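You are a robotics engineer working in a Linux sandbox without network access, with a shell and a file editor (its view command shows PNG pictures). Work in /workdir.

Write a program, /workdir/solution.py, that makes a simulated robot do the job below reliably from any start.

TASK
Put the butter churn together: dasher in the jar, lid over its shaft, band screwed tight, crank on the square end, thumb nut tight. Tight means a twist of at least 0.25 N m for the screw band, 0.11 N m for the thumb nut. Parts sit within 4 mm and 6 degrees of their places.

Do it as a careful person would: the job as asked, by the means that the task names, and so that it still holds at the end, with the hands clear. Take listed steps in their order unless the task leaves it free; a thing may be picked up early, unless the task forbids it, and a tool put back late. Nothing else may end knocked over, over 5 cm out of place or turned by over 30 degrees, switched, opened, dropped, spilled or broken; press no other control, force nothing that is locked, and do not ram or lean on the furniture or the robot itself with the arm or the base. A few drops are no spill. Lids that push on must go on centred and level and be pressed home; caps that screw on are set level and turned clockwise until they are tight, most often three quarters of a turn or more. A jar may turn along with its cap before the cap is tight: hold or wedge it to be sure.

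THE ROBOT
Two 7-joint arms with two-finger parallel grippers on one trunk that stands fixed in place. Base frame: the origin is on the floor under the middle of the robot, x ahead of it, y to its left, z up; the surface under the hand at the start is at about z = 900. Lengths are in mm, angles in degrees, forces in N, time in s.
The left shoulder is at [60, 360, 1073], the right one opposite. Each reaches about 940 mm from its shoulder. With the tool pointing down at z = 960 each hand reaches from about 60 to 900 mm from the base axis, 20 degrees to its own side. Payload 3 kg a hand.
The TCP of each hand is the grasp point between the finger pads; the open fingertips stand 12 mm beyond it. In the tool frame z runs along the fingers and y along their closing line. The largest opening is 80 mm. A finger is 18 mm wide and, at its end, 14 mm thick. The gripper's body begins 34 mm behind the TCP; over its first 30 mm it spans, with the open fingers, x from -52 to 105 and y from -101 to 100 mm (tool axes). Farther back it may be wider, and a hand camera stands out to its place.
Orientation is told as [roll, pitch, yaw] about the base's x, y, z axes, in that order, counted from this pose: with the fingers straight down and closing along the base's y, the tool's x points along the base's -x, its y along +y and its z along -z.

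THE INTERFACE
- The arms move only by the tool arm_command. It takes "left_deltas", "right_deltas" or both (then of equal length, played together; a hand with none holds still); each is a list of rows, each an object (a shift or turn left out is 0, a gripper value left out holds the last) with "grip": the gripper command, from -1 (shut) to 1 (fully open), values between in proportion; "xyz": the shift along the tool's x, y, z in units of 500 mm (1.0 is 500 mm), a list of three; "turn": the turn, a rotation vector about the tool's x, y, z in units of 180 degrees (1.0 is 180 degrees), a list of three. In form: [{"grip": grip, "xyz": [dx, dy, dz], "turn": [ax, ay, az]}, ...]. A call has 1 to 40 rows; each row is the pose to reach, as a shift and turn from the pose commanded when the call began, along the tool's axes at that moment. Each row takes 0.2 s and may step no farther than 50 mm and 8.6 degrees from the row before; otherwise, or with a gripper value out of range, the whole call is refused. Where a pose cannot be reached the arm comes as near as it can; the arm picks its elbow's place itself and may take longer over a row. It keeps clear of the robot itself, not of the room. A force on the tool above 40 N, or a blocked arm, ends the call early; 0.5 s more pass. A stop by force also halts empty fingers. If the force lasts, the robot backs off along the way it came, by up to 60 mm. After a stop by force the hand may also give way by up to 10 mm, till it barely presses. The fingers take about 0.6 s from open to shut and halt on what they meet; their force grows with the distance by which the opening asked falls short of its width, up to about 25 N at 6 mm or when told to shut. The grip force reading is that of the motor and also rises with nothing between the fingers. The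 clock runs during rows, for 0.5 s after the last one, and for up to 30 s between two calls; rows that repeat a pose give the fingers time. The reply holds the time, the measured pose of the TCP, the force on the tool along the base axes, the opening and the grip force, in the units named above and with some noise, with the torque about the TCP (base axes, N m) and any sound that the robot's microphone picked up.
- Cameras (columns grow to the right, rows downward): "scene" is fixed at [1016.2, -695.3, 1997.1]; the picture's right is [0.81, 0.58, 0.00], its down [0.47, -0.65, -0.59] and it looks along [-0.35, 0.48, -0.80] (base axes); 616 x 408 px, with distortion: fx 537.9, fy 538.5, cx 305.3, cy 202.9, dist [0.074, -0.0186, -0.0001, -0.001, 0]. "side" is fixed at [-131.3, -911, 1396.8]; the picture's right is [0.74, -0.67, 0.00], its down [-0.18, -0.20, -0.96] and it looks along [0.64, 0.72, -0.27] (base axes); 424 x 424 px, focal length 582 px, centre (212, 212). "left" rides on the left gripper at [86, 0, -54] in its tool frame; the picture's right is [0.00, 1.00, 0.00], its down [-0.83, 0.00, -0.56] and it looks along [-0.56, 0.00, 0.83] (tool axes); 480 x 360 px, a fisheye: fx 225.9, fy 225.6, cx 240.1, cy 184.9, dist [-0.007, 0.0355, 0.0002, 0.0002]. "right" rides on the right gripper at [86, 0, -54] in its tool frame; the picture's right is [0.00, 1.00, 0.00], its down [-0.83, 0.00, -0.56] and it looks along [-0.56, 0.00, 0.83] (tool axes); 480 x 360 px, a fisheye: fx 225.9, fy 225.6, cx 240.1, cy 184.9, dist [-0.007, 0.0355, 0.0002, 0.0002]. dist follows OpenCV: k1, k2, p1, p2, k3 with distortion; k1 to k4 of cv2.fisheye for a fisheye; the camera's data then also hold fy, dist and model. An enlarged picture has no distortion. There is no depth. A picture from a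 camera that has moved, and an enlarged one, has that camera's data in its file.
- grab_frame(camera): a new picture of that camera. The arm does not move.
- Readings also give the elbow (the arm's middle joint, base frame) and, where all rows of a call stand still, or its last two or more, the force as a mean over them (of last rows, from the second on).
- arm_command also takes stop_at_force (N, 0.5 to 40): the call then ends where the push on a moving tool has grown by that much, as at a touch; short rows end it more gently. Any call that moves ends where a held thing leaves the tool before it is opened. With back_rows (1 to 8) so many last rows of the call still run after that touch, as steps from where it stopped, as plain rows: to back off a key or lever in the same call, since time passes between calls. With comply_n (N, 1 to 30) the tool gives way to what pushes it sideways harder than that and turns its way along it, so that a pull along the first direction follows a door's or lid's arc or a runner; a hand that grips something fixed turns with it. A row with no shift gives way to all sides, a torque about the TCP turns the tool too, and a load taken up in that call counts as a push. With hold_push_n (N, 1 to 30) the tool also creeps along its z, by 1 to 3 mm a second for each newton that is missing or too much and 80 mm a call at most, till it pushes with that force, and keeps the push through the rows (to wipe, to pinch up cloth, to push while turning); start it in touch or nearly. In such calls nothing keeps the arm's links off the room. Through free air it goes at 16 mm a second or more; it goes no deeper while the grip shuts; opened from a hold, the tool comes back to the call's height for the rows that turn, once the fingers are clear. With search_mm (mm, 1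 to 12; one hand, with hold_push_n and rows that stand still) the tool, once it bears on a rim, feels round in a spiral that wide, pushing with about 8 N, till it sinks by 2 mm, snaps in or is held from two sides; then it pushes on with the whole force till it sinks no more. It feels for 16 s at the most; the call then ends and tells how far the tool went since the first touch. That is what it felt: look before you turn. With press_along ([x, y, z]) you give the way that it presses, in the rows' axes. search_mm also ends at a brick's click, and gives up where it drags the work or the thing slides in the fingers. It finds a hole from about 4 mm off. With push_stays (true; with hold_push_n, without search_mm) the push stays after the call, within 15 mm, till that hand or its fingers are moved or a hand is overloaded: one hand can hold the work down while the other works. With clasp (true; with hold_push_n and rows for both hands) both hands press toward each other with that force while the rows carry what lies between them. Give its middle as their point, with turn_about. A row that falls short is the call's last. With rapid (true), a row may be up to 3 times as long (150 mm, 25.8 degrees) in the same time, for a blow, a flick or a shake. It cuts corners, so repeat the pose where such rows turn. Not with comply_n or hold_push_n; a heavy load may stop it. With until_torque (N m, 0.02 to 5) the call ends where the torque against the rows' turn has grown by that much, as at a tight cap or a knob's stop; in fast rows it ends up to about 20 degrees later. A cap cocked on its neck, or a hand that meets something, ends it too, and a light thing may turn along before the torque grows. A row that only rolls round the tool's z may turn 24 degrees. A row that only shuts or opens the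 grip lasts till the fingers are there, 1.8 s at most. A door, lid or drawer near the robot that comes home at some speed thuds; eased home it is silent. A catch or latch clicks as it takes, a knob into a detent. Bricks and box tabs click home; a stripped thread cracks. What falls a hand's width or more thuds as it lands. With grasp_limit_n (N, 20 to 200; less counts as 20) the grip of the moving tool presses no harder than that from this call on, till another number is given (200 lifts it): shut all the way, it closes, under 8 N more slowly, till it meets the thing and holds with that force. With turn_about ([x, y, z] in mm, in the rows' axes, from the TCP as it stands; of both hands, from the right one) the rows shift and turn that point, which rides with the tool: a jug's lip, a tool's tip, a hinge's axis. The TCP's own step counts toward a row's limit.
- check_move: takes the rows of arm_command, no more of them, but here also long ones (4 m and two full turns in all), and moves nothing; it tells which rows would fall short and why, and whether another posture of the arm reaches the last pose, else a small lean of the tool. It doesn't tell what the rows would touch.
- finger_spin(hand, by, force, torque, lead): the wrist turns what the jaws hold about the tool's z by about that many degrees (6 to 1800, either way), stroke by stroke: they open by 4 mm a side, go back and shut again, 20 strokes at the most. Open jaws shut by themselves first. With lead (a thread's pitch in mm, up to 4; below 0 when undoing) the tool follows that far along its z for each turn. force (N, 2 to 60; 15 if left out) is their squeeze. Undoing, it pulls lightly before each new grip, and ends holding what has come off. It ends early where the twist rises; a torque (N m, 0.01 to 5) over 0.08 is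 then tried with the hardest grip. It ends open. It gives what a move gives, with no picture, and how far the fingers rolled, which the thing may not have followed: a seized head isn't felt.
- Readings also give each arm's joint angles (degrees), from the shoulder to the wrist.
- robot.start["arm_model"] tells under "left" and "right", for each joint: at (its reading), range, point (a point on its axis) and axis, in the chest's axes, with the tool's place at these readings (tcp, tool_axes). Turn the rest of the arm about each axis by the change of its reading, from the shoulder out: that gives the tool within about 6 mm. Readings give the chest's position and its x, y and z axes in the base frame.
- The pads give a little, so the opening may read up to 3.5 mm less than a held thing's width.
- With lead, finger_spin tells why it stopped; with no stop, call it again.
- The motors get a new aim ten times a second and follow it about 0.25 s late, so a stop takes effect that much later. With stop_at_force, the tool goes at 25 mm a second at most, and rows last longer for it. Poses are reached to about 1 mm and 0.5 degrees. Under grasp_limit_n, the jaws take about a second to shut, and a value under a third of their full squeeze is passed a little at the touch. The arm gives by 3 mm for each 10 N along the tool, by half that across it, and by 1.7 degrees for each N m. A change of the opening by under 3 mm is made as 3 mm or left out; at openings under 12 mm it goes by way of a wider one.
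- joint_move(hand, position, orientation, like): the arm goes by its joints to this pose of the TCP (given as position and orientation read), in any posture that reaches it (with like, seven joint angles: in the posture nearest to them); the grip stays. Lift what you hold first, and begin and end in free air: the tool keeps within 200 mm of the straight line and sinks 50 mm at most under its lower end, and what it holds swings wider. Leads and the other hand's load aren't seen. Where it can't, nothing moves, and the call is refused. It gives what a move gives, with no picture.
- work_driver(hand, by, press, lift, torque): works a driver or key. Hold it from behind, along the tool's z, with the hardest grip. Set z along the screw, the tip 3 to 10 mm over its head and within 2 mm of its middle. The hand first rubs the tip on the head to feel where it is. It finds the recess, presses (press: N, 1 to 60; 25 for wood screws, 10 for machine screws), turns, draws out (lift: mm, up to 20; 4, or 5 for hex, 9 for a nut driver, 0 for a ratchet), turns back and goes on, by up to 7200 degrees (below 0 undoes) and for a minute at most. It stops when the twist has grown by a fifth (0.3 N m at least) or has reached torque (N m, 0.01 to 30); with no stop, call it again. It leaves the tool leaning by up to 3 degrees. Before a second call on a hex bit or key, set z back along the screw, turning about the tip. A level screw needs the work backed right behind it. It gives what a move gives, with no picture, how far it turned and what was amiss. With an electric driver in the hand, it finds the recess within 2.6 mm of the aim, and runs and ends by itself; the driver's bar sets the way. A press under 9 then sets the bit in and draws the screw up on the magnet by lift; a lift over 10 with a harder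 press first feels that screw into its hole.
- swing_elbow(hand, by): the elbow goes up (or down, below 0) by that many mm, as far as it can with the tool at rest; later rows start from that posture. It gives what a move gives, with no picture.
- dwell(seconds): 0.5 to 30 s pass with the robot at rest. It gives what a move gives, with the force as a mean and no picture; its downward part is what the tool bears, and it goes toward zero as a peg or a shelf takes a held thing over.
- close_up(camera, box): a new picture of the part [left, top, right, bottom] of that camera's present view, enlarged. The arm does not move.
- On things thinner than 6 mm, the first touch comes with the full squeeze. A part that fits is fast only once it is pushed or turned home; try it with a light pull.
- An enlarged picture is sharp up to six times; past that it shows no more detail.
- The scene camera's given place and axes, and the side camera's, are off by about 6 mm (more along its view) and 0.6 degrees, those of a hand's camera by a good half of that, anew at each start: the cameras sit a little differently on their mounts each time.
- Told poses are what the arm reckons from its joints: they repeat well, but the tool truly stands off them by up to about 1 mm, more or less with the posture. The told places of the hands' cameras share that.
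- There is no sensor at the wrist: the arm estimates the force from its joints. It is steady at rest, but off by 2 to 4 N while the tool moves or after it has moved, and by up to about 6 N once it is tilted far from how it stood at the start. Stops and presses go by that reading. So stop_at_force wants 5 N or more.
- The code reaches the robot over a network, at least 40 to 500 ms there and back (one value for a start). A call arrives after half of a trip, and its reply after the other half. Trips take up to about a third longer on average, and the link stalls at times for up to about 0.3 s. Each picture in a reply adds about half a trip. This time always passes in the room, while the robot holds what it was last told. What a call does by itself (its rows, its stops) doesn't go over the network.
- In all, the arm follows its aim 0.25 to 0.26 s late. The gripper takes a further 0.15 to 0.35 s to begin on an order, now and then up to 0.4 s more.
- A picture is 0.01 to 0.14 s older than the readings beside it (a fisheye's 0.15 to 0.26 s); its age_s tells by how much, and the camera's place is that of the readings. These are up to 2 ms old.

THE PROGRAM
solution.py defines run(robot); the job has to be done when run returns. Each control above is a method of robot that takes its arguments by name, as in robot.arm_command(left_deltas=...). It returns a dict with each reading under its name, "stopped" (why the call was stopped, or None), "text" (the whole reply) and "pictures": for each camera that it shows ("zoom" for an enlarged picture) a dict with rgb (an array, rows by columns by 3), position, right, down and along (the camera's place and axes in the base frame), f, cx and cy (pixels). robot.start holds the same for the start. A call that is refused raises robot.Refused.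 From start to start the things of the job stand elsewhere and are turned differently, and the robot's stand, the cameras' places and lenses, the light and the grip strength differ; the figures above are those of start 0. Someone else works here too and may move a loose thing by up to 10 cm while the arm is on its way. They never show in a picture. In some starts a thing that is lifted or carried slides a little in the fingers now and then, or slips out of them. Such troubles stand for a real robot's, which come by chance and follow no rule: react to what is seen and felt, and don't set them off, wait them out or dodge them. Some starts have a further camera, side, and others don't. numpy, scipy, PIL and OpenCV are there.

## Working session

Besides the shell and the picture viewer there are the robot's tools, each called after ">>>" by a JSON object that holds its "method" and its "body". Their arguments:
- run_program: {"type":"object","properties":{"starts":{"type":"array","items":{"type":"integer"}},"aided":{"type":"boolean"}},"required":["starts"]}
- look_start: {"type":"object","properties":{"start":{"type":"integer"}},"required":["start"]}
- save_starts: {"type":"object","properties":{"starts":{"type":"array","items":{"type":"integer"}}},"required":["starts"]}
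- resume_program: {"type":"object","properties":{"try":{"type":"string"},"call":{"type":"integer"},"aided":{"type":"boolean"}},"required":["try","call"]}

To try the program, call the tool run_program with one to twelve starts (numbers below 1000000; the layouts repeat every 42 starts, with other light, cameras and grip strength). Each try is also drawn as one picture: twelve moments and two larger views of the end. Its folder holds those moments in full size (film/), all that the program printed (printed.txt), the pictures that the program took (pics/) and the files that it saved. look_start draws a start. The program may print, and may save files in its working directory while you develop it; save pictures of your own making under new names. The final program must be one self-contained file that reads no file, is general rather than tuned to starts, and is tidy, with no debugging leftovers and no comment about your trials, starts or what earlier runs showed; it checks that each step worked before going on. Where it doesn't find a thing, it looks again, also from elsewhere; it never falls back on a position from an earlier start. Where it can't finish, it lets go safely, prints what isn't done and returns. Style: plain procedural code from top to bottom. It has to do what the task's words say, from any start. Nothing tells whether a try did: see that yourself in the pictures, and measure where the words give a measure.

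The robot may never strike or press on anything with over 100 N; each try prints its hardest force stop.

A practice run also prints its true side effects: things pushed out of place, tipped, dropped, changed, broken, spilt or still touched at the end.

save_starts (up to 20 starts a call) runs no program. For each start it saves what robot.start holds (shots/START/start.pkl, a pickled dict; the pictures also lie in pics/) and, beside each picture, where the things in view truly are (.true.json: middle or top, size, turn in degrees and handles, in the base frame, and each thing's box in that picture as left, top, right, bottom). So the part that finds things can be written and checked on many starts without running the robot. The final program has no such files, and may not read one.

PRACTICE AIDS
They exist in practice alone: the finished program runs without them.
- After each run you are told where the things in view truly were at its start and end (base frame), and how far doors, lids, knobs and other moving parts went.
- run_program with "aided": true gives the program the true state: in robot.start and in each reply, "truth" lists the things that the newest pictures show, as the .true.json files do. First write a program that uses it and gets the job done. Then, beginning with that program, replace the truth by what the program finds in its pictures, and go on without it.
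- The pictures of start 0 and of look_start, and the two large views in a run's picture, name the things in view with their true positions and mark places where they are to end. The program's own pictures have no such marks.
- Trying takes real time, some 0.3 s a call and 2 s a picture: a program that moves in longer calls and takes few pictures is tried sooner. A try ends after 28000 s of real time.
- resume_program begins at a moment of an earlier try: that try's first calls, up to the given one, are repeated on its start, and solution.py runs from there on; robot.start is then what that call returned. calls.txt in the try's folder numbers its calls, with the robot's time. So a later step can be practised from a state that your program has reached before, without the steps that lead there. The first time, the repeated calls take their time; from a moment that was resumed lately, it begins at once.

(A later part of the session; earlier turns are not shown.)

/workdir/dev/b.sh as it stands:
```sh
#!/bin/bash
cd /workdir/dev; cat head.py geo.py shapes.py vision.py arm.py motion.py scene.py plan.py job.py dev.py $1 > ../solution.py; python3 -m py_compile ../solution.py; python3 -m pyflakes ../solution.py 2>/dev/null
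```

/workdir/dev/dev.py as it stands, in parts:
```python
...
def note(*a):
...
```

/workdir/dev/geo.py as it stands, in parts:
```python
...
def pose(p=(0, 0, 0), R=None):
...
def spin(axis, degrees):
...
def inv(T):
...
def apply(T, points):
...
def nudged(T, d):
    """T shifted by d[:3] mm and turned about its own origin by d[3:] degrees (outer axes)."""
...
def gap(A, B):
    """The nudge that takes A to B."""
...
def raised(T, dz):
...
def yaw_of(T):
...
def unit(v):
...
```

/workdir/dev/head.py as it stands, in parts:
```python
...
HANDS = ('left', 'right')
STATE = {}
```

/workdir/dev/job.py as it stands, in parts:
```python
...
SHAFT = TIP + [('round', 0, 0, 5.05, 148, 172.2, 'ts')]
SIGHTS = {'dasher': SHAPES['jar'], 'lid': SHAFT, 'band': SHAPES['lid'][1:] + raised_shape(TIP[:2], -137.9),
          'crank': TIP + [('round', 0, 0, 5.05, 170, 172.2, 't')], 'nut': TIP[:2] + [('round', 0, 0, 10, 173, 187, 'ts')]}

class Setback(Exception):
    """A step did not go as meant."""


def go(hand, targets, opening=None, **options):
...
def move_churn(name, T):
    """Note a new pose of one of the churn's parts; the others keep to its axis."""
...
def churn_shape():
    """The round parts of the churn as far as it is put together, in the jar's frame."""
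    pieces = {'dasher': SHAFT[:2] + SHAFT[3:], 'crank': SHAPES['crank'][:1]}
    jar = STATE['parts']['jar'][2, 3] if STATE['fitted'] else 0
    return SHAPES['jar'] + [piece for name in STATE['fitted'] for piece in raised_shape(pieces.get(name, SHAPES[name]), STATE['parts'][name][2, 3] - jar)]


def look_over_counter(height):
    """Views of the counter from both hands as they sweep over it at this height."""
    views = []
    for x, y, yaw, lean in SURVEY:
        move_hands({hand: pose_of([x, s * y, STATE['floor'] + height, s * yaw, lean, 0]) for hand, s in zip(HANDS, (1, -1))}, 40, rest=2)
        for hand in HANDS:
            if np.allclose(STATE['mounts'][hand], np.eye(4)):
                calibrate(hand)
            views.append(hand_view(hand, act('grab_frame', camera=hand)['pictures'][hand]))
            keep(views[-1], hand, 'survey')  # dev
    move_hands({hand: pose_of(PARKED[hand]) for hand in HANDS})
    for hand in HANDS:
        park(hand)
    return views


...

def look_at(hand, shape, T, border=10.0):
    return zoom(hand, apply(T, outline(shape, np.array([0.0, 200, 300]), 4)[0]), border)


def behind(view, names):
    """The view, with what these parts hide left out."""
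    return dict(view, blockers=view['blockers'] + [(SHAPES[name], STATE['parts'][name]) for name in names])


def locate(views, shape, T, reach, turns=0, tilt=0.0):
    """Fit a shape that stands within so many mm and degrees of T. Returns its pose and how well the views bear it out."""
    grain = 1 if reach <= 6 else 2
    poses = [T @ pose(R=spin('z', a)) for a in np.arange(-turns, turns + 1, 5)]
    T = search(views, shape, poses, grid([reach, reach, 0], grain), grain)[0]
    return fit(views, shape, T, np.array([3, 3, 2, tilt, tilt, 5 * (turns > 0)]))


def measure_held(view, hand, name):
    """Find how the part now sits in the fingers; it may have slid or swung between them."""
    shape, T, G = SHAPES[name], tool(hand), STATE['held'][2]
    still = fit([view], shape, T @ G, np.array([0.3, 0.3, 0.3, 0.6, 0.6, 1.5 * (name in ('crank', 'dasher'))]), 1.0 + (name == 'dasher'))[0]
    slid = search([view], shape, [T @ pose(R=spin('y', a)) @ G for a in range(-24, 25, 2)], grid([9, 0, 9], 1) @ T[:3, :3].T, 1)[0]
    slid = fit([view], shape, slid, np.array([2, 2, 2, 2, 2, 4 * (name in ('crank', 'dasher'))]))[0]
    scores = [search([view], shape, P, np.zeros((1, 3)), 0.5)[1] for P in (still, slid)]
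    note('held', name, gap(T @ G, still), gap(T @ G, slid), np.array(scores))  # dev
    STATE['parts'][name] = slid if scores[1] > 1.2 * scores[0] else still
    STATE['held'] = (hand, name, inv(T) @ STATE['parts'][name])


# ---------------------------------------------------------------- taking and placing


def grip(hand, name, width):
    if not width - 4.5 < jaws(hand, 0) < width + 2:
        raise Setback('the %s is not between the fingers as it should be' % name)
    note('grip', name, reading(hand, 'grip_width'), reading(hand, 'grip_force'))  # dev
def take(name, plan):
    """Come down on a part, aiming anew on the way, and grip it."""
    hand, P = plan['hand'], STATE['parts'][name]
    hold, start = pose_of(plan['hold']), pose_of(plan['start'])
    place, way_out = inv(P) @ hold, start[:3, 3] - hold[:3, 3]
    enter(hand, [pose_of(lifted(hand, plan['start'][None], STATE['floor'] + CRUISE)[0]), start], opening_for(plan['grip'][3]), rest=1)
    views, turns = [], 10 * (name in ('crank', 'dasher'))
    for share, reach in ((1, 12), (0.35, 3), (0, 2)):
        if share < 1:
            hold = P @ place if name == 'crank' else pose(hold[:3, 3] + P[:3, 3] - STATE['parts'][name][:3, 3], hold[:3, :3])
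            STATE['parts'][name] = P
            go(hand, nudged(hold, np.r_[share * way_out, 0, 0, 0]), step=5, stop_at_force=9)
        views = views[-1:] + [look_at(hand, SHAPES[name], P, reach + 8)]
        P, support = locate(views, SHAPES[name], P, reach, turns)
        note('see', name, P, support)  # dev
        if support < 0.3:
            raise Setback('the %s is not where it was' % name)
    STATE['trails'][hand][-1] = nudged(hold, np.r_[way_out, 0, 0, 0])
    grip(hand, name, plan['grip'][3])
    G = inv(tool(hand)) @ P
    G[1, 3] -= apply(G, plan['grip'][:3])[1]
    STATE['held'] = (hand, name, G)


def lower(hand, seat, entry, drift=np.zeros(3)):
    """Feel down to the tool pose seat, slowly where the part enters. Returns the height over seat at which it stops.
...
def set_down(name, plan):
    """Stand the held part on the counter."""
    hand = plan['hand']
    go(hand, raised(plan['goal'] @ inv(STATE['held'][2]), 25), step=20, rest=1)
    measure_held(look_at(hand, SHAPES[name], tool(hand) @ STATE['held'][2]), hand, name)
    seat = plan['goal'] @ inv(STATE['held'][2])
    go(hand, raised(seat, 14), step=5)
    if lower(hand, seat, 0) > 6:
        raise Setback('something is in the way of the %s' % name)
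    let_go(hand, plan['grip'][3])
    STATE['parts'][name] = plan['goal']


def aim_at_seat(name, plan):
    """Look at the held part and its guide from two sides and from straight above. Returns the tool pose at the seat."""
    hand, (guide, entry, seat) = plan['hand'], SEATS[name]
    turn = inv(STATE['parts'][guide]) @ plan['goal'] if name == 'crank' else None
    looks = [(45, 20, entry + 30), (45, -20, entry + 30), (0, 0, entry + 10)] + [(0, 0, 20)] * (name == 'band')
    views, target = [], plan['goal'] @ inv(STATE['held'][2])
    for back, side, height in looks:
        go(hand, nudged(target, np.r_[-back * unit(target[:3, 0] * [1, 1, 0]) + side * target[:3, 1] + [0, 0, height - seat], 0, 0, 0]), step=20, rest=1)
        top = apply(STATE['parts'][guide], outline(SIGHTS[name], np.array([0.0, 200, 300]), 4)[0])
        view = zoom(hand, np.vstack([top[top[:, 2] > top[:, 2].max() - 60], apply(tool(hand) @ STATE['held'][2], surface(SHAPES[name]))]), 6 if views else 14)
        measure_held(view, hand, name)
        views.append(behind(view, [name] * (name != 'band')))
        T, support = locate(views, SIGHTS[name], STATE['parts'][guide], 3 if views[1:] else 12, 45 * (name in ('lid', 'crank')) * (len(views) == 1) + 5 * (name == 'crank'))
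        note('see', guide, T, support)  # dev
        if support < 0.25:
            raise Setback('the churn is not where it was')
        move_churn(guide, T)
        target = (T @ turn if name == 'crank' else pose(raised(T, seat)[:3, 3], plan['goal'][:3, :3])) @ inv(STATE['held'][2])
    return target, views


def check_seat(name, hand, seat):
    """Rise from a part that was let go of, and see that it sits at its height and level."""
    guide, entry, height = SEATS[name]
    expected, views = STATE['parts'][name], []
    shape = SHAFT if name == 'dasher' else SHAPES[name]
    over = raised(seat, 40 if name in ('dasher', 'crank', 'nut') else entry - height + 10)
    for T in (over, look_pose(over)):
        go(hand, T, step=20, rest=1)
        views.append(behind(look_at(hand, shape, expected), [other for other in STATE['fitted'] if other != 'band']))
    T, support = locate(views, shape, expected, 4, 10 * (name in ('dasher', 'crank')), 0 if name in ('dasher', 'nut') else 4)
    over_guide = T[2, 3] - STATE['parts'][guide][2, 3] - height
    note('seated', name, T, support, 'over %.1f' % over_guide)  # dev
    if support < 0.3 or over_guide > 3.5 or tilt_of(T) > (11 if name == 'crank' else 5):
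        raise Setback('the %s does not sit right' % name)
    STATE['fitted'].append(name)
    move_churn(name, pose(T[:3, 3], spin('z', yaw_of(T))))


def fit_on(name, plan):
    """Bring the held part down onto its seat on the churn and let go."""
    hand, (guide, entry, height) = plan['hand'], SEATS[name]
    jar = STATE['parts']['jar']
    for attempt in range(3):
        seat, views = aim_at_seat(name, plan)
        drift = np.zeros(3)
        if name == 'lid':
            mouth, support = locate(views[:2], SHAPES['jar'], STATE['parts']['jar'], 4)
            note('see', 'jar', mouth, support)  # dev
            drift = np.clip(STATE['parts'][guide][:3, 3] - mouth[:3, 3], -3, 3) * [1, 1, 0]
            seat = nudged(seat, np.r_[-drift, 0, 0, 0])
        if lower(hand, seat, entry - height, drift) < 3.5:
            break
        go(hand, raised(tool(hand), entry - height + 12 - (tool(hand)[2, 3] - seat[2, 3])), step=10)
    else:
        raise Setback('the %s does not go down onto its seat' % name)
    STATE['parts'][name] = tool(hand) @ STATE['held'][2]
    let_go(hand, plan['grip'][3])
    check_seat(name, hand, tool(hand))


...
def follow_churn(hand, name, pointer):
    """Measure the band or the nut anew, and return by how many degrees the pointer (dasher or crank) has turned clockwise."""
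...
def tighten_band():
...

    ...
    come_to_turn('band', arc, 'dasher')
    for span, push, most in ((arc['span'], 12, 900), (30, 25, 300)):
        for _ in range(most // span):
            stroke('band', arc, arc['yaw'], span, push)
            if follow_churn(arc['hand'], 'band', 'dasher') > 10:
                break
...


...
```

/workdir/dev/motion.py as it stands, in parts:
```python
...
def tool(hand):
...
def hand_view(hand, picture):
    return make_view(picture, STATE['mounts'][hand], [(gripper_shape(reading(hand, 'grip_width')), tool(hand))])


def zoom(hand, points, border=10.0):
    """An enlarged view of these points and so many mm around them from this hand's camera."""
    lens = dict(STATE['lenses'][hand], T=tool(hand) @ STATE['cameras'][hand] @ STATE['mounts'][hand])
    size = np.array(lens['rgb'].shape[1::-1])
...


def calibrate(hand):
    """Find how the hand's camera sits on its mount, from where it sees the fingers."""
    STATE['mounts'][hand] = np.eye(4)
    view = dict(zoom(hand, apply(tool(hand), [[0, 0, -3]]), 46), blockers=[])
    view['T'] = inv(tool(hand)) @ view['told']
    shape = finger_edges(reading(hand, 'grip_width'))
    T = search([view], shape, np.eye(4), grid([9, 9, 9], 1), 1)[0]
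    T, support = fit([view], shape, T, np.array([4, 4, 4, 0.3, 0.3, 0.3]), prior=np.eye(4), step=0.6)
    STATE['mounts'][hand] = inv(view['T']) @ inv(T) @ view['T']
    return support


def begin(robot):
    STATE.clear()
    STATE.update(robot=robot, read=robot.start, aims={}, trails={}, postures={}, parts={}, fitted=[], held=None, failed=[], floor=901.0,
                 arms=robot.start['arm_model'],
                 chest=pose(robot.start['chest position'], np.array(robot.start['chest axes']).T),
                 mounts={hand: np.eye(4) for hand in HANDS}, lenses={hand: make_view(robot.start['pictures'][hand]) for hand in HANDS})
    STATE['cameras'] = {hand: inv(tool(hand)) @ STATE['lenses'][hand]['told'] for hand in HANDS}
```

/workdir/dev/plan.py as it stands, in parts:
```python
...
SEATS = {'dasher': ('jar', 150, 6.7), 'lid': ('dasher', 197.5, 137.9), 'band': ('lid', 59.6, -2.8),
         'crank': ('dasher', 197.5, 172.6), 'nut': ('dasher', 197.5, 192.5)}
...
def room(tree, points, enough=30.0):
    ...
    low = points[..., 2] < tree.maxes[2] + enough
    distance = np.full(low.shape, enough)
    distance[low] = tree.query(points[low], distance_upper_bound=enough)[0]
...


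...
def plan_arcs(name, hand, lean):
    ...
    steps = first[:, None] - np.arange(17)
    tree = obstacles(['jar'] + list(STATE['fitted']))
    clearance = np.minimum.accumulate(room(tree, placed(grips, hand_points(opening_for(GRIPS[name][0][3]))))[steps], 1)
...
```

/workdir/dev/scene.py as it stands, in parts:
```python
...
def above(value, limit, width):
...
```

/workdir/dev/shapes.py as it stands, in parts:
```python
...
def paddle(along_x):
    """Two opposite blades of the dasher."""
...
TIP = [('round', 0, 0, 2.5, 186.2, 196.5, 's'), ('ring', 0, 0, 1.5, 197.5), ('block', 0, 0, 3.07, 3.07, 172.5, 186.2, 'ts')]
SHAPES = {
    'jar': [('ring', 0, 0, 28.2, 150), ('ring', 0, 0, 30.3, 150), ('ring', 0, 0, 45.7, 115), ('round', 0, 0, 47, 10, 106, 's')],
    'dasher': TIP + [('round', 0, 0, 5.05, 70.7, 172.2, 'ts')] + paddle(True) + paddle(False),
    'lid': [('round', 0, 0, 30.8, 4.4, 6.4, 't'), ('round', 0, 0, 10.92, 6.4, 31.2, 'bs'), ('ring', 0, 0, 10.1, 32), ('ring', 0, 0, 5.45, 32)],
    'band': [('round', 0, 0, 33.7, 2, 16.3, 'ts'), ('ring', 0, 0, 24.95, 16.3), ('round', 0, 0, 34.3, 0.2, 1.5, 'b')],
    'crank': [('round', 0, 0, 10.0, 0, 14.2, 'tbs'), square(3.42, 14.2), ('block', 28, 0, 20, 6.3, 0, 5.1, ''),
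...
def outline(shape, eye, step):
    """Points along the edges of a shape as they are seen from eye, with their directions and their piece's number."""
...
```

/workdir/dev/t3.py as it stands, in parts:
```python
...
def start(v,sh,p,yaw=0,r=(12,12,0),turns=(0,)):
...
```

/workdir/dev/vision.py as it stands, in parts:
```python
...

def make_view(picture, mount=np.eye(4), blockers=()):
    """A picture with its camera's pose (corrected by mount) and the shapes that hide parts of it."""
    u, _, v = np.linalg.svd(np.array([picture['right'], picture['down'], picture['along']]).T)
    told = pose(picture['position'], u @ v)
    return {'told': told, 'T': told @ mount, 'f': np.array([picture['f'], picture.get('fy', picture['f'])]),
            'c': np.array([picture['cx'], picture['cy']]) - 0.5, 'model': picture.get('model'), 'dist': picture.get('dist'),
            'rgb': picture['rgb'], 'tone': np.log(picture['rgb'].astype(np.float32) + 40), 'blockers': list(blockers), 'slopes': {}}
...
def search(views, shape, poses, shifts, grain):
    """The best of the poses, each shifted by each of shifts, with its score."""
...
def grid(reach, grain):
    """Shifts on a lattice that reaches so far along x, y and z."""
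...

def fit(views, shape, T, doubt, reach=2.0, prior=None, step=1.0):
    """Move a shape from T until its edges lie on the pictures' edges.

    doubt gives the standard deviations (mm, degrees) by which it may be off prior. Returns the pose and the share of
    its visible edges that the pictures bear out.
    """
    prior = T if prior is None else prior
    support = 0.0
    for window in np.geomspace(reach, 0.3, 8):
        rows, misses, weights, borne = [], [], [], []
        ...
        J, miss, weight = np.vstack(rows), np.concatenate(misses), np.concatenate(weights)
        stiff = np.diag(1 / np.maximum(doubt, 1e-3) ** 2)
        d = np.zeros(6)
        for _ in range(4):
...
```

```bash
cd /workdir/dev; cp -r ../dev /tmp/dev_034; python3 - <<'E'
import re
def sub(f,a,b,n=1):
    s=open(f).read(); assert s.count(a)>=1,(f,a); open(f,'w').write(s.replace(a,b) if n==0 else s.replace(a,b,n))
sub('vision.py','''def make_view(picture, mount=np.eye(4), blockers=()):
    """A picture with its camera's pose (corrected by mount) and the shapes that hide parts of it."""
    u, _, v = np.linalg.svd(np.array([picture['right'], picture['down'], picture['along']]).T)
    told = pose(picture['position'], u @ v)
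    return {'told': told, 'T': told @ mount, 'f': np.array([picture['f'], picture.get('fy', picture['f'])]),
''','''def make_view(picture, T, blockers=()):
    """A picture with its camera's pose and the shapes that hide parts of it."""
    return {'T': T, 'f': np.array([picture['f'], picture.get('fy', picture['f'])]),
''')
sub('vision.py','''def fit(views, shape, T, doubt, reach=2.0, prior=None, step=1.0):''','''def fit(views, shape, T, doubt, reach=2.0, prior=None, step=1.0, axes=np.eye(3)):''')
sub('vision.py','''(mm, degrees) by which it may be off prior. Returns the pose and the share of
    its visible edges that the pictures bear out.''','''(mm, degrees) by which it may be off prior, along and about axes. Returns the
    pose and the share of its visible edges that the pictures bear out.''')
sub('vision.py','''    support = 0.0
    for window''','''    stiff = np.kron(np.eye(2), axes) @ np.diag(1 / np.maximum(doubt, 1e-3) ** 2) @ np.kron(np.eye(2), axes).T
    support = 0.0
    for window''')
sub('vision.py','''        stiff = np.diag(1 / np.maximum(doubt, 1e-3) ** 2)
''','')
sub('motion.py','''make_view(picture, STATE['mounts'][hand], [''','''make_view(picture, tool(hand) @ STATE['cameras'][hand], [''')
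sub('motion.py',''' @ STATE['cameras'][hand] @ STATE['mounts'][hand])''',''' @ STATE['cameras'][hand])''')
sub('motion.py','''    STATE['mounts'][hand] = np.eye(4)
    view = dict(zoom(hand, apply(tool(hand), [[0, 0, -3]]), 46), blockers=[])
    view['T'] = inv(tool(hand)) @ view['told']
''','''    view = dict(zoom(hand, apply(tool(hand), [[0, 0, -3]]), 46), T=STATE['cameras'][hand], blockers=[])
''')
sub('motion.py','''    STATE['mounts'][hand] = inv(view['T']) @ inv(T) @ view['T']
    return support
''','''    STATE['cameras'][hand] = inv(T) @ view['T']
    return support
''')
s=open('motion.py').read()
s=s[:s.index('def begin(robot):')]+'''def begin(robot):
    STATE.clear()
    STATE.update(robot=robot, read=robot.start, arms=robot.start['arm_model'], floor=901.0, held=None, fitted=[], failed=[],
                 chest=pose(robot.start['chest position'], np.array(robot.start['chest axes']).T),
                 aims={}, trails={}, postures={}, parts={}, lenses={}, cameras={}, calibrated={})
    for hand in HANDS:
        picture = robot.start['pictures'][hand]
        u, _, v = np.linalg.svd(np.array([picture['right'], picture['down'], picture['along']]).T)
        STATE['lenses'][hand] = make_view(picture, pose(picture['position'], u @ v))
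        STATE['cameras'][hand] = inv(tool(hand)) @ STATE['lenses'][hand]['T']
'''
open('motion.py','w').write(s)
sub('plan.py','np.full(low.shape, enough)','np.full(low.shape, float(enough))')
sub('job.py','''            if np.allclose(STATE['mounts'][hand], np.eye(4)):
                calibrate(hand)
''','''            if not STATE['calibrated'].get(hand):
                STATE['calibrated'][hand] = calibrate(hand) > 0.7
''')
s=open('job.py').read()
a=s.index('def look_at('); b=s.index('# ---------------------------------------------------------------- taking and placing')
s=s[:a]+'''def look_at(hand, shape, T, border=10.0):
    return zoom(hand, apply(T, outline(shape, np.array([0.0, 200, 300]), 4)[0]), border)


def behind(view, names):
    """The view, with what these parts hide left out."""
    hoop = [('round', 29.4 * np.cos(a), 29.4 * np.sin(a), 4.7, 0, 16.3, '') for a in np.radians(range(0, 360, 10))]
    return dict(view, blockers=view['blockers'] + [(hoop if name == 'band' else SHAPES[name], STATE['parts'][name]) for name in names])


def locate(views, shape, T, reach, turns=0, tilt=0.0):
    """Fit a shape that stands within so many mm and degrees of T. Returns its pose and how well the views bear it out."""
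    grain = 1 if reach <= 6 else 2
    poses = [T @ pose(R=spin('z', a)) for a in np.arange(-turns, turns + 1, 5)]
    T = search(views, shape, poses, grid([reach, reach, 0], grain), grain)[0]
    return fit(views, shape, T, np.array([3, 3, 1, tilt, tilt, 5 * (turns > 0)]))


def measure_held():
    """Find how the held part now sits in the fingers; it may have slid or swung between them."""
    hand, name, G = STATE['held']
    shape, T, twist = SHAPES[name], tool(hand), name in ('crank', 'dasher')
    views = [look_at(hand, piece, T @ G, 12) for piece in ([TIP, paddle(True) + paddle(False)] if name == 'dasher' else [shape])]
    up = (T @ G)[:3, 2]
    axes = np.c_[unit(np.cross(T[:3, 1], up)), T[:3, 1], up]
    still = fit(views, shape, T @ G, np.array([0.3, 0.2, 0.3, 0.3, 0.6, 1.5 * twist]), 1.0 + (name == 'dasher'), axes=axes)[0]
    slid = search(views, shape, [T @ pose(R=spin('y', a)) @ G for a in range(-24, 25, 2)], grid([6, 0, 14], 1) @ axes.T, 1)[0]
    slid = fit(views, shape, slid, np.array([1.5, 0.2, 2, 0.5, 2, 4 * twist]), axes=axes)[0]
    scores = [search(views, shape, P, np.zeros((1, 3)), 0.5)[1] for P in (still, slid)]
    note('held', name, *[(gap(T @ G, P).reshape(2, 3) @ axes).ravel().round(1) for P in (still, slid)], np.array(scores))  # dev
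    STATE['parts'][name] = slid if scores[1] > 1.2 * scores[0] else still
    STATE['held'] = (hand, name, inv(T) @ STATE['parts'][name])


'''+s[b:]
s=s.replace('''        if support < 0.3:
            raise Setback('the %s is not where it was' % name)
    STATE['trails']''','''        if support < 0.55:
            raise Setback('the %s is not where it was' % name)
    STATE['trails']''')
s=s.replace("    measure_held(look_at(hand, SHAPES[name], tool(hand) @ STATE['held'][2]), hand, name)\n","    measure_held()\n")
a=s.index('def aim_at_seat('); b=s.index('def check_seat(')
s=s[:a]+'''def aim_at_seat(name, plan):
    """Look at the held part and its guide from two sides and from straight above. Returns the tool pose at the seat."""
    hand, (guide, entry, seat) = plan['hand'], SEATS[name]
    views, goal = [], plan['goal']
    for back, side, height in [(45, 40, entry + 30), (45, -40, entry + 30), (0, 0, entry + 10)] + [(0, 0, 20)] * (name == 'band'):
        target = goal @ inv(STATE['held'][2])
        aside = side * target[:3, 1] - back * unit(target[:3, 0] * [1, 1, 0])
        go(hand, nudged(target, np.r_[aside + [0, 0, height - seat], 0, 0, 0]), step=20, rest=1)
        if side >= 0:
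            measure_held()
        STATE['parts'][name] = tool(hand) @ STATE['held'][2]
        views.append(behind(look_at(hand, SIGHTS[name], STATE['parts'][guide], 16 if side else 6), [name]))
        if side <= 0:
            turns = 45 * (name in ('lid', 'crank')) if side else 5 * (name == 'crank')
            T, support = locate(views, SIGHTS[name], STATE['parts'][guide], 12 if side else 1, turns)
            note('see', guide, T, support)  # dev
            if support < 0.5:
                raise Setback('the churn is not where it was')
            move_churn(guide, T)
            twist = (yaw_of(T) - yaw_of(goal) + 45) % 90 - 45 if name == 'crank' else 0
            goal = pose(raised(T, seat)[:3, 3], spin('z', twist) @ goal[:3, :3])
    return goal @ inv(STATE['held'][2]), views


'''+s[b:]
s=s.replace("[other for other in STATE['fitted'] if other != 'band']))","STATE['fitted']))")
s=s.replace("if support < 0.3 or over_guide > 3.5 or","if support < 0.5 or over_guide > SLACK[name] or")
s=s.replace("if lower(hand, seat, entry - height, drift) < 3.5:","if lower(hand, seat, entry - height, drift) < SLACK[name]:")
s=s.replace("'lid': SHAFT, 'band'","'lid': SHAFT, 'band'")
s=s.replace('''

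class Setback''','''
# A part that stops less than this far over its seat has nothing else to rest on.
SLACK = {'dasher': 10, 'lid': 2.8, 'band': 3, 'crank': 4, 'nut': 3}


class Setback''',1)
s=s.replace('''            mouth, support = locate(views[:2], SHAPES['jar'], STATE['parts']['jar'], 4)
''','''            mouth, support = locate(views[:2], SHAPES['jar'][:2], STATE['parts']['jar'], 4)
''')
s=s.replace("views.append(behind(look_at(hand, SIGHTS[name], STATE['parts'][guide], 16 if side else 6), [name]))","views.append(behind(look_at(hand, SIGHTS[name], STATE['parts'][guide], 6 if not side else 36 if name == 'lid' else 16), [name]))")
s=s.replace("((arc['span'], 12, 900), (30, 25, 300))","((arc['span'], 12, 900), (30, 22, 300))").replace("if follow_churn(arc['hand'], 'band', 'dasher') > 10:","if abs(follow_churn(arc['hand'], 'band', 'dasher')) > 9:")
s=s.replace("    jar = STATE['parts']['jar']\n    for attempt in range(3):","    for attempt in range(3):")
open('job.py','w').write(s)
E
./b.sh; grep -n "mounts\|told" *.py | grep -v "^t[0-9]" | grep -v dbg.py | head
```

```text
e11.py:3:    STATE['mounts'] = pickle.load(open('/workdir/runs/005_start20/mount.pkl', 'rb'))
e12.py:4:    STATE['mounts'] = pickle.load(open('/workdir/runs/005_start20/mount.pkl', 'rb'))
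e16.py:7:        jaws(hh, 40); act('dwell', seconds=0.5); print(calibrate(hh), gap(np.eye(4), STATE['mounts'][hh]))
e16.py:9:    pickle.dump(STATE['mounts'], open('mount.pkl', 'wb'))
e17.py:3:    STATE['mounts'] = pickle.load(open('/workdir/runs/018_start20/mount.pkl', 'rb'))
e19.py:3:    STATE['mounts'] = pickle.load(open('/workdir/runs/018_start20/mount.pkl', 'rb'))
e20.py:3:    STATE['mounts'] = pickle.load(open('/workdir/runs/018_start20/mount.pkl', 'rb'))
e21.py:3:    STATE['mounts'] = pickle.load(open('/workdir/runs/018_start20/mount.pkl', 'rb'))
e22.py:3:    STATE['mounts'] = pickle.load(open('/workdir/runs/018_start20/mount.pkl', 'rb'))
e23.py:11:    STATE['mounts'] = pickle.load(open('/workdir/runs/018_start20/mount.pkl', 'rb'))
```

>>> {"method": "run_program", "body": {"starts": [0,20,3,12], "aided": true}}

```text
start 0: the program ran to its end; ended at 306 s after 153 calls; force stops 0; side effects: none; picture: runs/035_start0/film.png
truly, at the start (base frame, mm): churn jar middle [662.0, -11.0, 975.0], turned -11.0 degrees; wooden dasher middle [790.0, -9.0, 999.0], turned 105.0 degrees; churn lid middle [673.0, 147.0, 916.0], turned -155.0 degrees; crank middle [711.0, -212.0, 921.0], turned -76.0 degrees; screw band middle [714.0, -316.0, 908.0], turned 101.0 degrees; thumb nut middle [770.0, -102.0, 907.0], turned -138.0 degrees; mesh strainer middle [920.0, -341.0, 1018.0], turned -38.0 degrees; mixing bowl middle [961.0, -374.0, 974.0], turned -90.0 degrees; salt shaker middle [916.0, -494.0, 935.0], turned -90.0 degrees
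truly, at the end (base frame, mm): churn jar middle [665.0, -11.0, 975.0], turned -44.0 degrees; wooden dasher middle [666.0, -11.0, 1006.0], turned 72.0 degrees; churn lid middle [666.0, -10.0, 1061.0], turned -180.0 degrees; crank middle [704.0, -186.0, 921.0], turned -77.0 degrees; screw band middle [665.0, -11.0, 1046.0], turned -1.0 degrees; thumb nut middle [770.0, -102.0, 907.0], turned -138.0 degrees; mesh strainer middle [920.0, -341.0, 1018.0], turned -38.0 degrees; mixing bowl middle [961.0, -374.0, 974.0], turned -90.0 degrees; spoon middle [960.0, 20.0, 909.0], turned 10.0 degrees; top drawer middle [845.0, 75.0, 778.0], slid to 0.0 (shut 0.0, open 465.0); measuring cup middle [970.0, 140.0, 926.0], turned -15.0 degrees
truly, parts that move: top drawer slides from 0 (shut) to 465 (open) mm: 0 at the start, 0 to 0 on the way, 0 at the end; second drawer slides from 0 (shut) to 465 (open) mm: 0 at the start, 0 to 0 on the way, 0 at the end; left pantry cupboard door turns from 0 (shut) to 108 (open) degrees: 0 at the start, 0 to 0 on the way, 0 at the end
305 c152 v62 SETBACK the right hand did not get there (stopped in row 5 (right hand): the held thing left the tool; the commanded pose is now the measured one)

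start 20: the program ran to its end; ended at 99 s after 61 calls; force stops 0; side effects: none; picture: runs/035_start20/film.png
truly, at the start (base frame, mm): churn jar middle [537.0, 13.0, 975.0], turned 52.0 degrees; wooden dasher middle [661.0, 24.0, 999.0], turned 143.0 degrees; churn lid middle [550.0, 129.0, 916.0], turned -97.0 degrees; crank middle [606.0, -314.0, 921.0], turned 20.0 degrees; screw band middle [547.0, -232.0, 908.0], turned 21.0 degrees; thumb nut middle [527.0, -127.0, 907.0], turned 67.0 degrees; measuring cup middle [820.0, 190.0, 926.0], turned -15.0 degrees; sponge middle [800.0, 360.0, 916.0]; mesh strainer middle [770.0, -291.0, 1018.0], turned -38.0 degrees; spoon middle [810.0, 70.0, 909.0], turned 10.0 degrees; lid middle [980.0, 90.0, 1031.0], turned -55.0 degrees; mixing bowl middle [811.0, -324.0, 974.0], turned -90.0 degrees; heavy cream carton middle [980.0, 90.0, 966.0], turned -55.0 degrees; top drawer middle [695.0, 125.0, 778.0], slid to 0.0 (shut 0.0, open 465.0); raisin dish middle [980.0, 210.0, 923.0], turned -90.0 degrees; salt shaker middle [766.0, -444.0, 935.0], turned -90.0 degrees
truly, at the end (base frame, mm): churn jar middle [537.0, 13.0, 975.0], turned 52.0 degrees; wooden dasher middle [538.0, 13.0, 1006.0], turned 150.0 degrees; churn lid middle [500.0, 165.0, 916.0], turned -92.0 degrees; crank middle [606.0, -314.0, 921.0], turned 20.0 degrees; screw band middle [547.0, -232.0, 908.0], turned 21.0 degrees; thumb nut middle [527.0, -127.0, 907.0], turned 67.0 degrees; top drawer middle [695.0, 125.0, 778.0], slid to 0.0 (shut 0.0, open 465.0); measuring cup middle [820.0, 190.0, 926.0], turned -15.0 degrees; spoon middle [810.0, 70.0, 909.0], turned 10.0 degrees; sponge middle [800.0, 360.0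, 916.0]; second drawer middle [695.0, 125.0, 635.0], slid to 0.0 (shut 0.0, open 465.0); heavy cream carton middle [980.0, 90.0, 966.0], turned -55.0 degrees; lid middle [980.0, 90.0, 1031.0], turned -55.0 degrees; raisin dish middle [980.0, 210.0, 923.0], turned -90.0 degrees
truly, parts that move: top drawer slides from 0 (shut) to 465 (open) mm: 0 at the start, 0 to 0 on the way, 0 at the end; second drawer slides from 0 (shut) to 465 (open) mm: 0 at the start, 0 to 0 on the way, 0 at the end
98 c60 v32 SETBACK the lid is not where it was

start 3: the program ran to its end; ended at 107 s after 61 calls; force stops 0; side effects: none; picture: runs/035_start3/film.png
truly, at the start (base frame, mm): churn jar middle [508.0, 197.0, 975.0], turned -30.0 degrees; wooden dasher middle [586.0, 72.0, 999.0], turned -49.0 degrees; churn lid middle [667.0, -127.0, 916.0], turned 69.0 degrees; crank middle [590.0, -37.0, 921.0], turned 38.0 degrees; screw band middle [541.0, -216.0, 908.0], turned -53.0 degrees; thumb nut middle [667.0, -13.0, 907.0], turned 59.0 degrees; measuring cup middle [820.0, 140.0, 926.0], turned -15.0 degrees; mesh strainer middle [770.0, -341.0, 1018.0], turned -38.0 degrees; sponge middle [800.0, 310.0, 916.0]
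truly, at the end (base frame, mm): churn jar middle [508.0, 197.0, 975.0], turned -30.0 degrees; wooden dasher middle [508.0, 197.0, 1006.0], turned -55.0 degrees; churn lid middle [667.0, -63.0, 916.0], turned 81.0 degrees; crank middle [590.0, -37.0, 921.0], turned 38.0 degrees; screw band middle [541.0, -216.0, 908.0], turned -53.0 degrees; thumb nut middle [667.0, -13.0, 907.0], turned 59.0 degrees; spoon middle [810.0, 20.0, 909.0], turned 10.0 degrees; mesh strainer middle [770.0, -341.0, 1018.0], turned -38.0 degrees; top drawer middle [695.0, 75.0, 778.0], slid to 0.0 (shut 0.0, open 465.0); mixing bowl middle [811.0, -374.0, 974.0], turned -90.0 degrees; measuring cup middle [820.0, 140.0, 926.0], turned -15.0 degrees; oval stoneware platter middle [990.0, -217.0, 910.0], turned -40.0 degrees; heavy cream carton middle [980.0, 40.0, 966.0], turned -55.0 degrees; lid middle [980.0, 40.0, 1031.0], turned -55.0 degrees; stoneware canister middle [1027.0, -183.0, 1000.0], turned -22.0 degrees; second drawer middle [695.0, 75.0, 635.0], slid to 0.0 (shut 0.0, open 465.0)
truly, parts that move: top drawer slides from 0 (shut) to 465 (open) mm: 0 at the start, 0 to 0 on the way, 0 at the end; second drawer slides from 0 (shut) to 465 (open) mm: 0 at the start, 0 to 0 on the way, 0 at the end
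106 c60 v32 SETBACK the lid is not where it was

start 12: the program ran to its end; ended at 114 s after 67 calls; force stops 0; side effects: none; picture: runs/035_start12/film.png
truly, at the start (base frame, mm): churn jar middle [761.0, 63.0, 975.0], turned -3.0 degrees; wooden dasher middle [827.0, 176.0, 999.0], turned -155.0 degrees; churn lid middle [742.0, 276.0, 916.0], turned 126.0 degrees; crank middle [757.0, -97.0, 921.0], turned 14.0 degrees; screw band middle [652.0, -133.0, 908.0], turned 176.0 degrees; thumb nut middle [725.0, -168.0, 907.0], turned -49.0 degrees
truly, at the end (base frame, mm): churn jar middle [761.0, 63.0, 975.0], turned -3.0 degrees; wooden dasher middle [761.0, 63.0, 1006.0], turned -155.0 degrees; churn lid middle [738.0, 275.0, 916.0], turned 145.0 degrees; crank middle [757.0, -97.0, 921.0], turned 14.0 degrees; screw band middle [652.0, -133.0, 908.0], turned 176.0 degrees; thumb nut middle [725.0, -168.0, 907.0], turned -49.0 degrees; sponge middle [950.0, 310.0, 916.0]; measuring cup middle [970.0, 140.0, 926.0], turned -15.0 degrees; top drawer middle [845.0, 75.0, 778.0], slid to 0.0 (shut 0.0, open 465.0); spoon middle [960.0, 20.0, 909.0], turned 10.0 degrees; dish soap middle [1150.0, 340.0, 1012.0], turned -10.0 degrees; raisin dish middle [1130.0, 160.0, 923.0], turned -90.0 degrees
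truly, parts that move: top drawer slides from 0 (shut) to 465 (open) mm: 0 at the start, 0 to 0 on the way, 0 at the end; second drawer slides from 0 (shut) to 465 (open) mm: 0 at the start, 0 to 0 on the way, 0 at the end
113 c66 v33 SETBACK the left hand did not get there (stopped in row 4 (left hand): the held thing left the tool; the commanded pose is now the measured one)
```

```bash
cd /workdir/runs; for s in 0 12; do cut -c1-170 035_start$s/log.txt | grep -v "CHECK"; echo; done; for s in 20 3; do tail -n +7 035_start$s/log.txt | cut -c1-170| grep -v "CHECK\|TRUTH"; done
```

```text
34 c30 v18 survey dasher 789,-10 0.57 lid 672,147 0.84 band 714,-316 0.85 crank 704,-185 0.71 nut 770,-102 0.60 jar 663,-10 0.39
34 c30 v18 PLAN dasher left  3 [ 788.   -9. 1069.  -40.   30.] [ 662.   -9. 1075.  -37.   30.] [30. 25.]
50 c32 v19 see dasher (790.0 -9.3 900.3 y14.4 t0.0) 0.93
55 c34 v20 see dasher (789.9 -9.3 900.4 y14.4 t0.0) 0.93
58 c36 v21 see dasher (789.7 -9.4 900.5 y14.4 t0.0) 0.92
60 c37 v21 grip dasher 9.20 25.00
64 c41 v23 held dasher [-0.2 -0.3 -0.  -0.1  0.3  0.3] [-0.3 -0.3 -0.  -0.1  0.4  0.4] [0.69 0.68]
69 c44 v25 see jar (662.3 -10.3 900.0 y-5.0 t0.0) 0.82
71 c47 v27 held dasher [-0.   0.2 -0.   0.1  0.1 -0.2] [-0.1  0.2 -0.   0.1  0.1 -0.2] [0.69 0.69]
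71 c48 v28 see jar (662.4 -10.6 899.3 y-5.0 t0.0) 0.78
86 c50 v28 lower 1.70 [0.8 2.5 2.5] 9.20
91 c55 v30 seated dasher (663.2 -10.2 907.3 y8.5 t0.0) 0.67 over 1.3
96 c56 v30 PLAN lid left  0 [ 672.  147.  931. -140.   -0.] [ 663.  -10. 1075. -131.   -0.] [30. 27.]
108 c58 v31 see lid (672.4 146.5 900.8 y-0.0 t0.0) 0.93
113 c60 v32 see lid (672.5 146.5 900.4 y-0.0 t0.0) 0.87
116 c62 v33 see lid (672.5 146.5 900.2 y-0.0 t0.0) 0.86
118 c63 v33 grip lid 21.30 24.80
124 c66 v34 held lid [ 0.4  0.1 -0.1  0.   0.2 -0. ] [ 0.6  0.  -0.3  0.  -0.1 -0. ] [0.8  0.79]
127 c69 v36 see dasher (662.6 -10.1 907.6 y14.6 t0.0) 0.89
129 c71 v37 held lid [ 0.1  0.  -0.1  0.  -0.1  0. ] [ 0.3 -0.  -0.1  0.  -0.3  0. ] [0.79 0.78]
129 c72 v38 see dasher (662.6 -10.1 907.6 y14.6 t0.0) 0.90
129 c72 v38 see jar (661.6 -11.1 900.1 y-5.0 t0.0) 0.78
139 c73 v38 lower -0.60 [1.2 2.2 1.9] 21.30
144 c78 v40 seated lid (662.0 -10.6 1045.6 y8.5 t0.4) 0.93 over 0.1
148 c79 v40 PLAN band right  14 [ 713. -318.  917. -130.  -50.] [ 662.  -13. 1059.  -97.  -50.] [17. 25.]
159 c82 v41 see band (713.8 -316.7 898.6 y-5.0 t0.0) 0.99
164 c84 v42 see band (713.9 -316.4 899.1 y-5.0 t0.0) 0.99
167 c86 v43 see band (714.0 -316.2 899.6 y-5.0 t0.0) 0.99
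169 c87 v43 grip band 68.00 24.90
175 c90 v44 held band [-0.8  0.   0.  -0.1 -0.4  0. ] [ 0.1 -0.  -0.2  0.1 -9.  -0. ] [0.78 0.82]
178 c93 v46 see lid (662.2 -10.8 1045.3 y8.5 t0.0) 0.77
180 c95 v47 held band [-0.6 -0.   0.2  0.  -0.4 -0. ] [-0.8 -0.1 -1.5  0.2 -7.9 -0. ] [0.52 0.85]
180 c96 v48 see lid (662.1 -10.9 1045.2 y8.5 t0.0) 0.68
183 c98 v49 held band [-0.   0.   0.   0.   0.3 -0. ] [-0.2 -0.  -0.1  0.2  1.5  0. ] [0.91 0.9 ]
183 c99 v50 see lid (662.2 -10.9 1045.1 y8.5 t0.0) 0.69
187 c100 v50 lower 1.80 [ 1.1 -2.  -0.3] 67.50
192 c105 v52 seated band (662.2 -11.3 1041.9 y28.5 t0.5) 0.94 over -0.4
199 c107 v52 PLAN band left -42 -120.00 120
206 c110 v53 follow band (662.0 -11.0 1041.9 y28.5 t0.0) 0.90 (662.7 -9.8 907.6 y13.4 t0.0) 0.90
208 c112 v54 follow band (662.1 -11.4 1042.1 y28.5 t0.0) 0.93 (662.8 -10.1 907.6 y13.0 t0.0) 0.90
212 c114 v54 grip band 68.00 24.60
216 c115 v54 stroke 120 True [  -0.07    4.4    -1.37 -120.03] [ 0.7  2.  10.7] -0.09 rel 20 jar -11
222 c118 v55 follow band (662.3 -11.2 1040.8 y28.5 t0.0) 0.93 (663.1 -9.9 907.5 y13.1 t0.0) 0.89
226 c120 v55 grip band 68.00 25.00
231 c121 v55 stroke 120 True [  -0.25    4.64   -2.31 -119.47] [-3.   3.7 10.5] 0.10 rel 262 jar -11
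237 c124 v56 follow band (662.4 -10.8 1039.6 y28.5 t0.0) 0.93 (663.2 -9.7 907.6 y12.9 t0.0) 0.89
241 c126 v56 grip band 67.50 24.50
246 c127 v56 stroke 120 True [   0.1     3.59   -1.22 -119.53] [ 0.4  1.4 12.7] 0.06 rel 143 jar -12
253 c130 v57 follow band (662.2 -11.3 1038.5 y28.5 t0.0) 0.93 (662.9 -10.1 907.6 y12.0 t0.0) 0.92
257 c132 v57 grip band 68.30 24.90
262 c133 v57 stroke 120 True [   0.79    5.24   -6.45 -119.53] [-1.1  3.4 11. ] 0.17 rel 46 jar -28
269 c136 v58 follow band (663.6 -11.4 1037.0 y28.5 t0.0) 0.93 (664.5 -10.4 907.5 y-2.1 t0.0) 0.91
272 c138 v58 grip band 67.80 24.60
275 c139 v58 stroke 30 True [ -1.28  -0.47 -11.42 -29.6 ] [-3.7  2.7 15.8] 0.24 rel 43 jar -44
279 c142 v59 follow band (665.3 -11.7 1036.9 y28.5 t0.0) 0.92 (666.5 -11.0 907.3 y-17.6 t0.0) 0.92
285 c144 v59 PLAN crank right  7 [ 704. -184.  917.  103.  -15.] [ 666.  -11. 1096.  162.  -15.] [25. 39.]
293 c146 v60 see crank (704.2 -185.7 902.3 y-76.5 t0.0) 0.96
298 c148 v61 see crank (704.4 -185.5 901.3 y-76.5 t0.0) 0.94
301 c150 v62 see crank (704.5 -185.7 901.1 y-76.5 t0.0) 0.95
303 c151 v62 grip crank 18.60 25.40
305 c152 v62 SETBACK the right hand did not get there (stopped in row 5 (right hand): the held thing left the tool; the commanded pose is now the measured one)
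305 c153 v62 TRUTH jar[665, -11, 975]y-44t0 dasher[666, -11, 1006]y72t0 lid[666, -10, 1061]y-180t0 band[665, -11, 1046]y-1t0 crank[704, -186, 921]y-77t0 nut[770, -102, 90

31 c30 v18 survey dasher 827,176 0.63 lid 742,276 0.80 band 652,-132 0.87 crank 730,-102 0.67 nut 726,-168 0.64 jar 762,63 0.44
31 c30 v18 PLAN dasher left  3 [ 826.  177. 1069. -200.  -30.] [ 761.   63. 1075. -199.  -30.] [30. 27.]
47 c33 v19 see dasher (826.7 175.8 900.8 y25.5 t0.0) 0.87
51 c35 v20 see dasher (826.7 175.8 900.6 y25.5 t0.0) 0.87
54 c37 v21 see dasher (826.8 175.9 900.7 y25.5 t0.0) 0.86
56 c38 v21 grip dasher 9.10 31.10
61 c42 v23 held dasher [-0.3 -0.4 -0.1 -0.1  0.2 -0. ] [-0.3 -0.4 -0.1 -0.1  0.2 -0. ] [0.68 0.68]
64 c45 v25 see jar (761.2 62.7 900.7 y5.0 t0.0) 0.78
66 c48 v27 held dasher [ 0. -0.  0. -0.  0. -0.] [ 0.  -0.  -0.3 -0.   0.  -0. ] [0.68 0.68]
66 c49 v28 see jar (761.1 62.7 900.7 y5.0 t0.0) 0.75
81 c51 v28 lower 0.20 [ 0.5 -0.1 -1.2] 9.10
86 c56 v30 seated dasher (760.9 63.4 907.6 y28.0 t0.2) 0.86 over 0.2
92 c58 v30 PLAN lid left  2 [ 741.  276.  931. -190.  -15.] [ 760.   64. 1075. -187.  -15.] [30. 30.]
102 c60 v31 see lid (741.7 276.4 900.7 y5.0 t0.0) 0.90
106 c62 v32 see lid (741.7 276.4 901.1 y5.0 t0.0) 0.90
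109 c64 v33 see lid (741.6 276.4 900.8 y5.0 t0.0) 0.86
112 c65 v33 grip lid 21.10 31.40
113 c66 v33 SETBACK the left hand did not get there (stopped in row 4 (left hand): the held thing left the tool; the commanded pose is now the measured one)
113 c67 v33 TRUTH jar[761, 63, 975]y-3t0 dasher[761, 63, 1006]y-155t0 lid[738, 275, 916]y145t0 band[652, -133, 908]y176t0 crank[757, -97, 921]y14t0 nut[725, -168, 907]y-4

55 c37 v21 grip dasher 8.80 42.50
59 c41 v23 held dasher [ 0.2  0.  -0.4 -0.   0.1  0.3] [ 0.4  0.  -0.7  0.   0.2  0.3] [0.74 0.74]
62 c44 v25 see jar (538.3 13.0 899.2 y0.0 t0.0) 0.71
64 c47 v27 held dasher [ 0.   0.  -0.2  0.   0.   0.1] [ 0.1  0.1 -0.5  0.   0.1  0.1] [0.72 0.72]
64 c48 v28 see jar (537.7 12.8 899.6 y0.0 t0.0) 0.77
78 c50 v28 lower 1.90 [ 1.1 -2.   2.5] 8.80
82 c55 v30 seated dasher (538.0 12.9 907.7 y62.2 t0.0) 0.85 over 1.3
86 c56 v30 PLAN lid left  2 [550. 130. 931. -60.  15.] [ 538.   14. 1075.  -58.   15.] [30. 43.]
94 c58 v31 see lid (549.8 128.5 901.8 y-0.0 t0.0) 0.94
98 c60 v32 see lid (549.8 128.6 901.8 y-0.0 t0.0) 0.53
98 c60 v32 SETBACK the lid is not where it was
57 c37 v21 grip dasher 9.50 24.00
62 c41 v23 held dasher [-0.3 -0.2 -0.  -0.1  0.1 -0.1] [-0.3 -0.2 -0.  -0.1  0.1 -0.1] [0.75 0.74]
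66 c44 v25 see jar (508.8 196.6 900.2 y-5.0 t0.0) 0.78
68 c47 v27 held dasher [-0.  0. -0.  0.  0.  0.] [-0.   0.  -0.1  0.   0.   0. ] [0.72 0.72]
68 c48 v28 see jar (508.8 196.7 900.0 y-5.0 t0.0) 0.74
83 c50 v28 lower 0.70 [2.  1.8 1.2] 9.10
87 c55 v30 seated dasher (508.4 197.2 907.2 y38.4 t0.1) 0.84 over 0.5
91 c56 v30 PLAN lid right  2 [ 667. -127.  931.  210.   -0.] [ 508.  197. 1075.  208.   -0.] [30. 24.]
102 c58 v31 see lid (668.2 -126.6 902.4 y-0.0 t0.0) 0.92
106 c60 v32 see lid (668.2 -126.6 902.5 y-0.0 t0.0) 0.49
106 c60 v32 SETBACK the lid is not where it was
```

```bash
cd /workdir/dev; python3 sv.py 035_start0 3 600 44:held 47:held 49:held 46:lid 48:lid 50:lid
```

```text
(no output)
```

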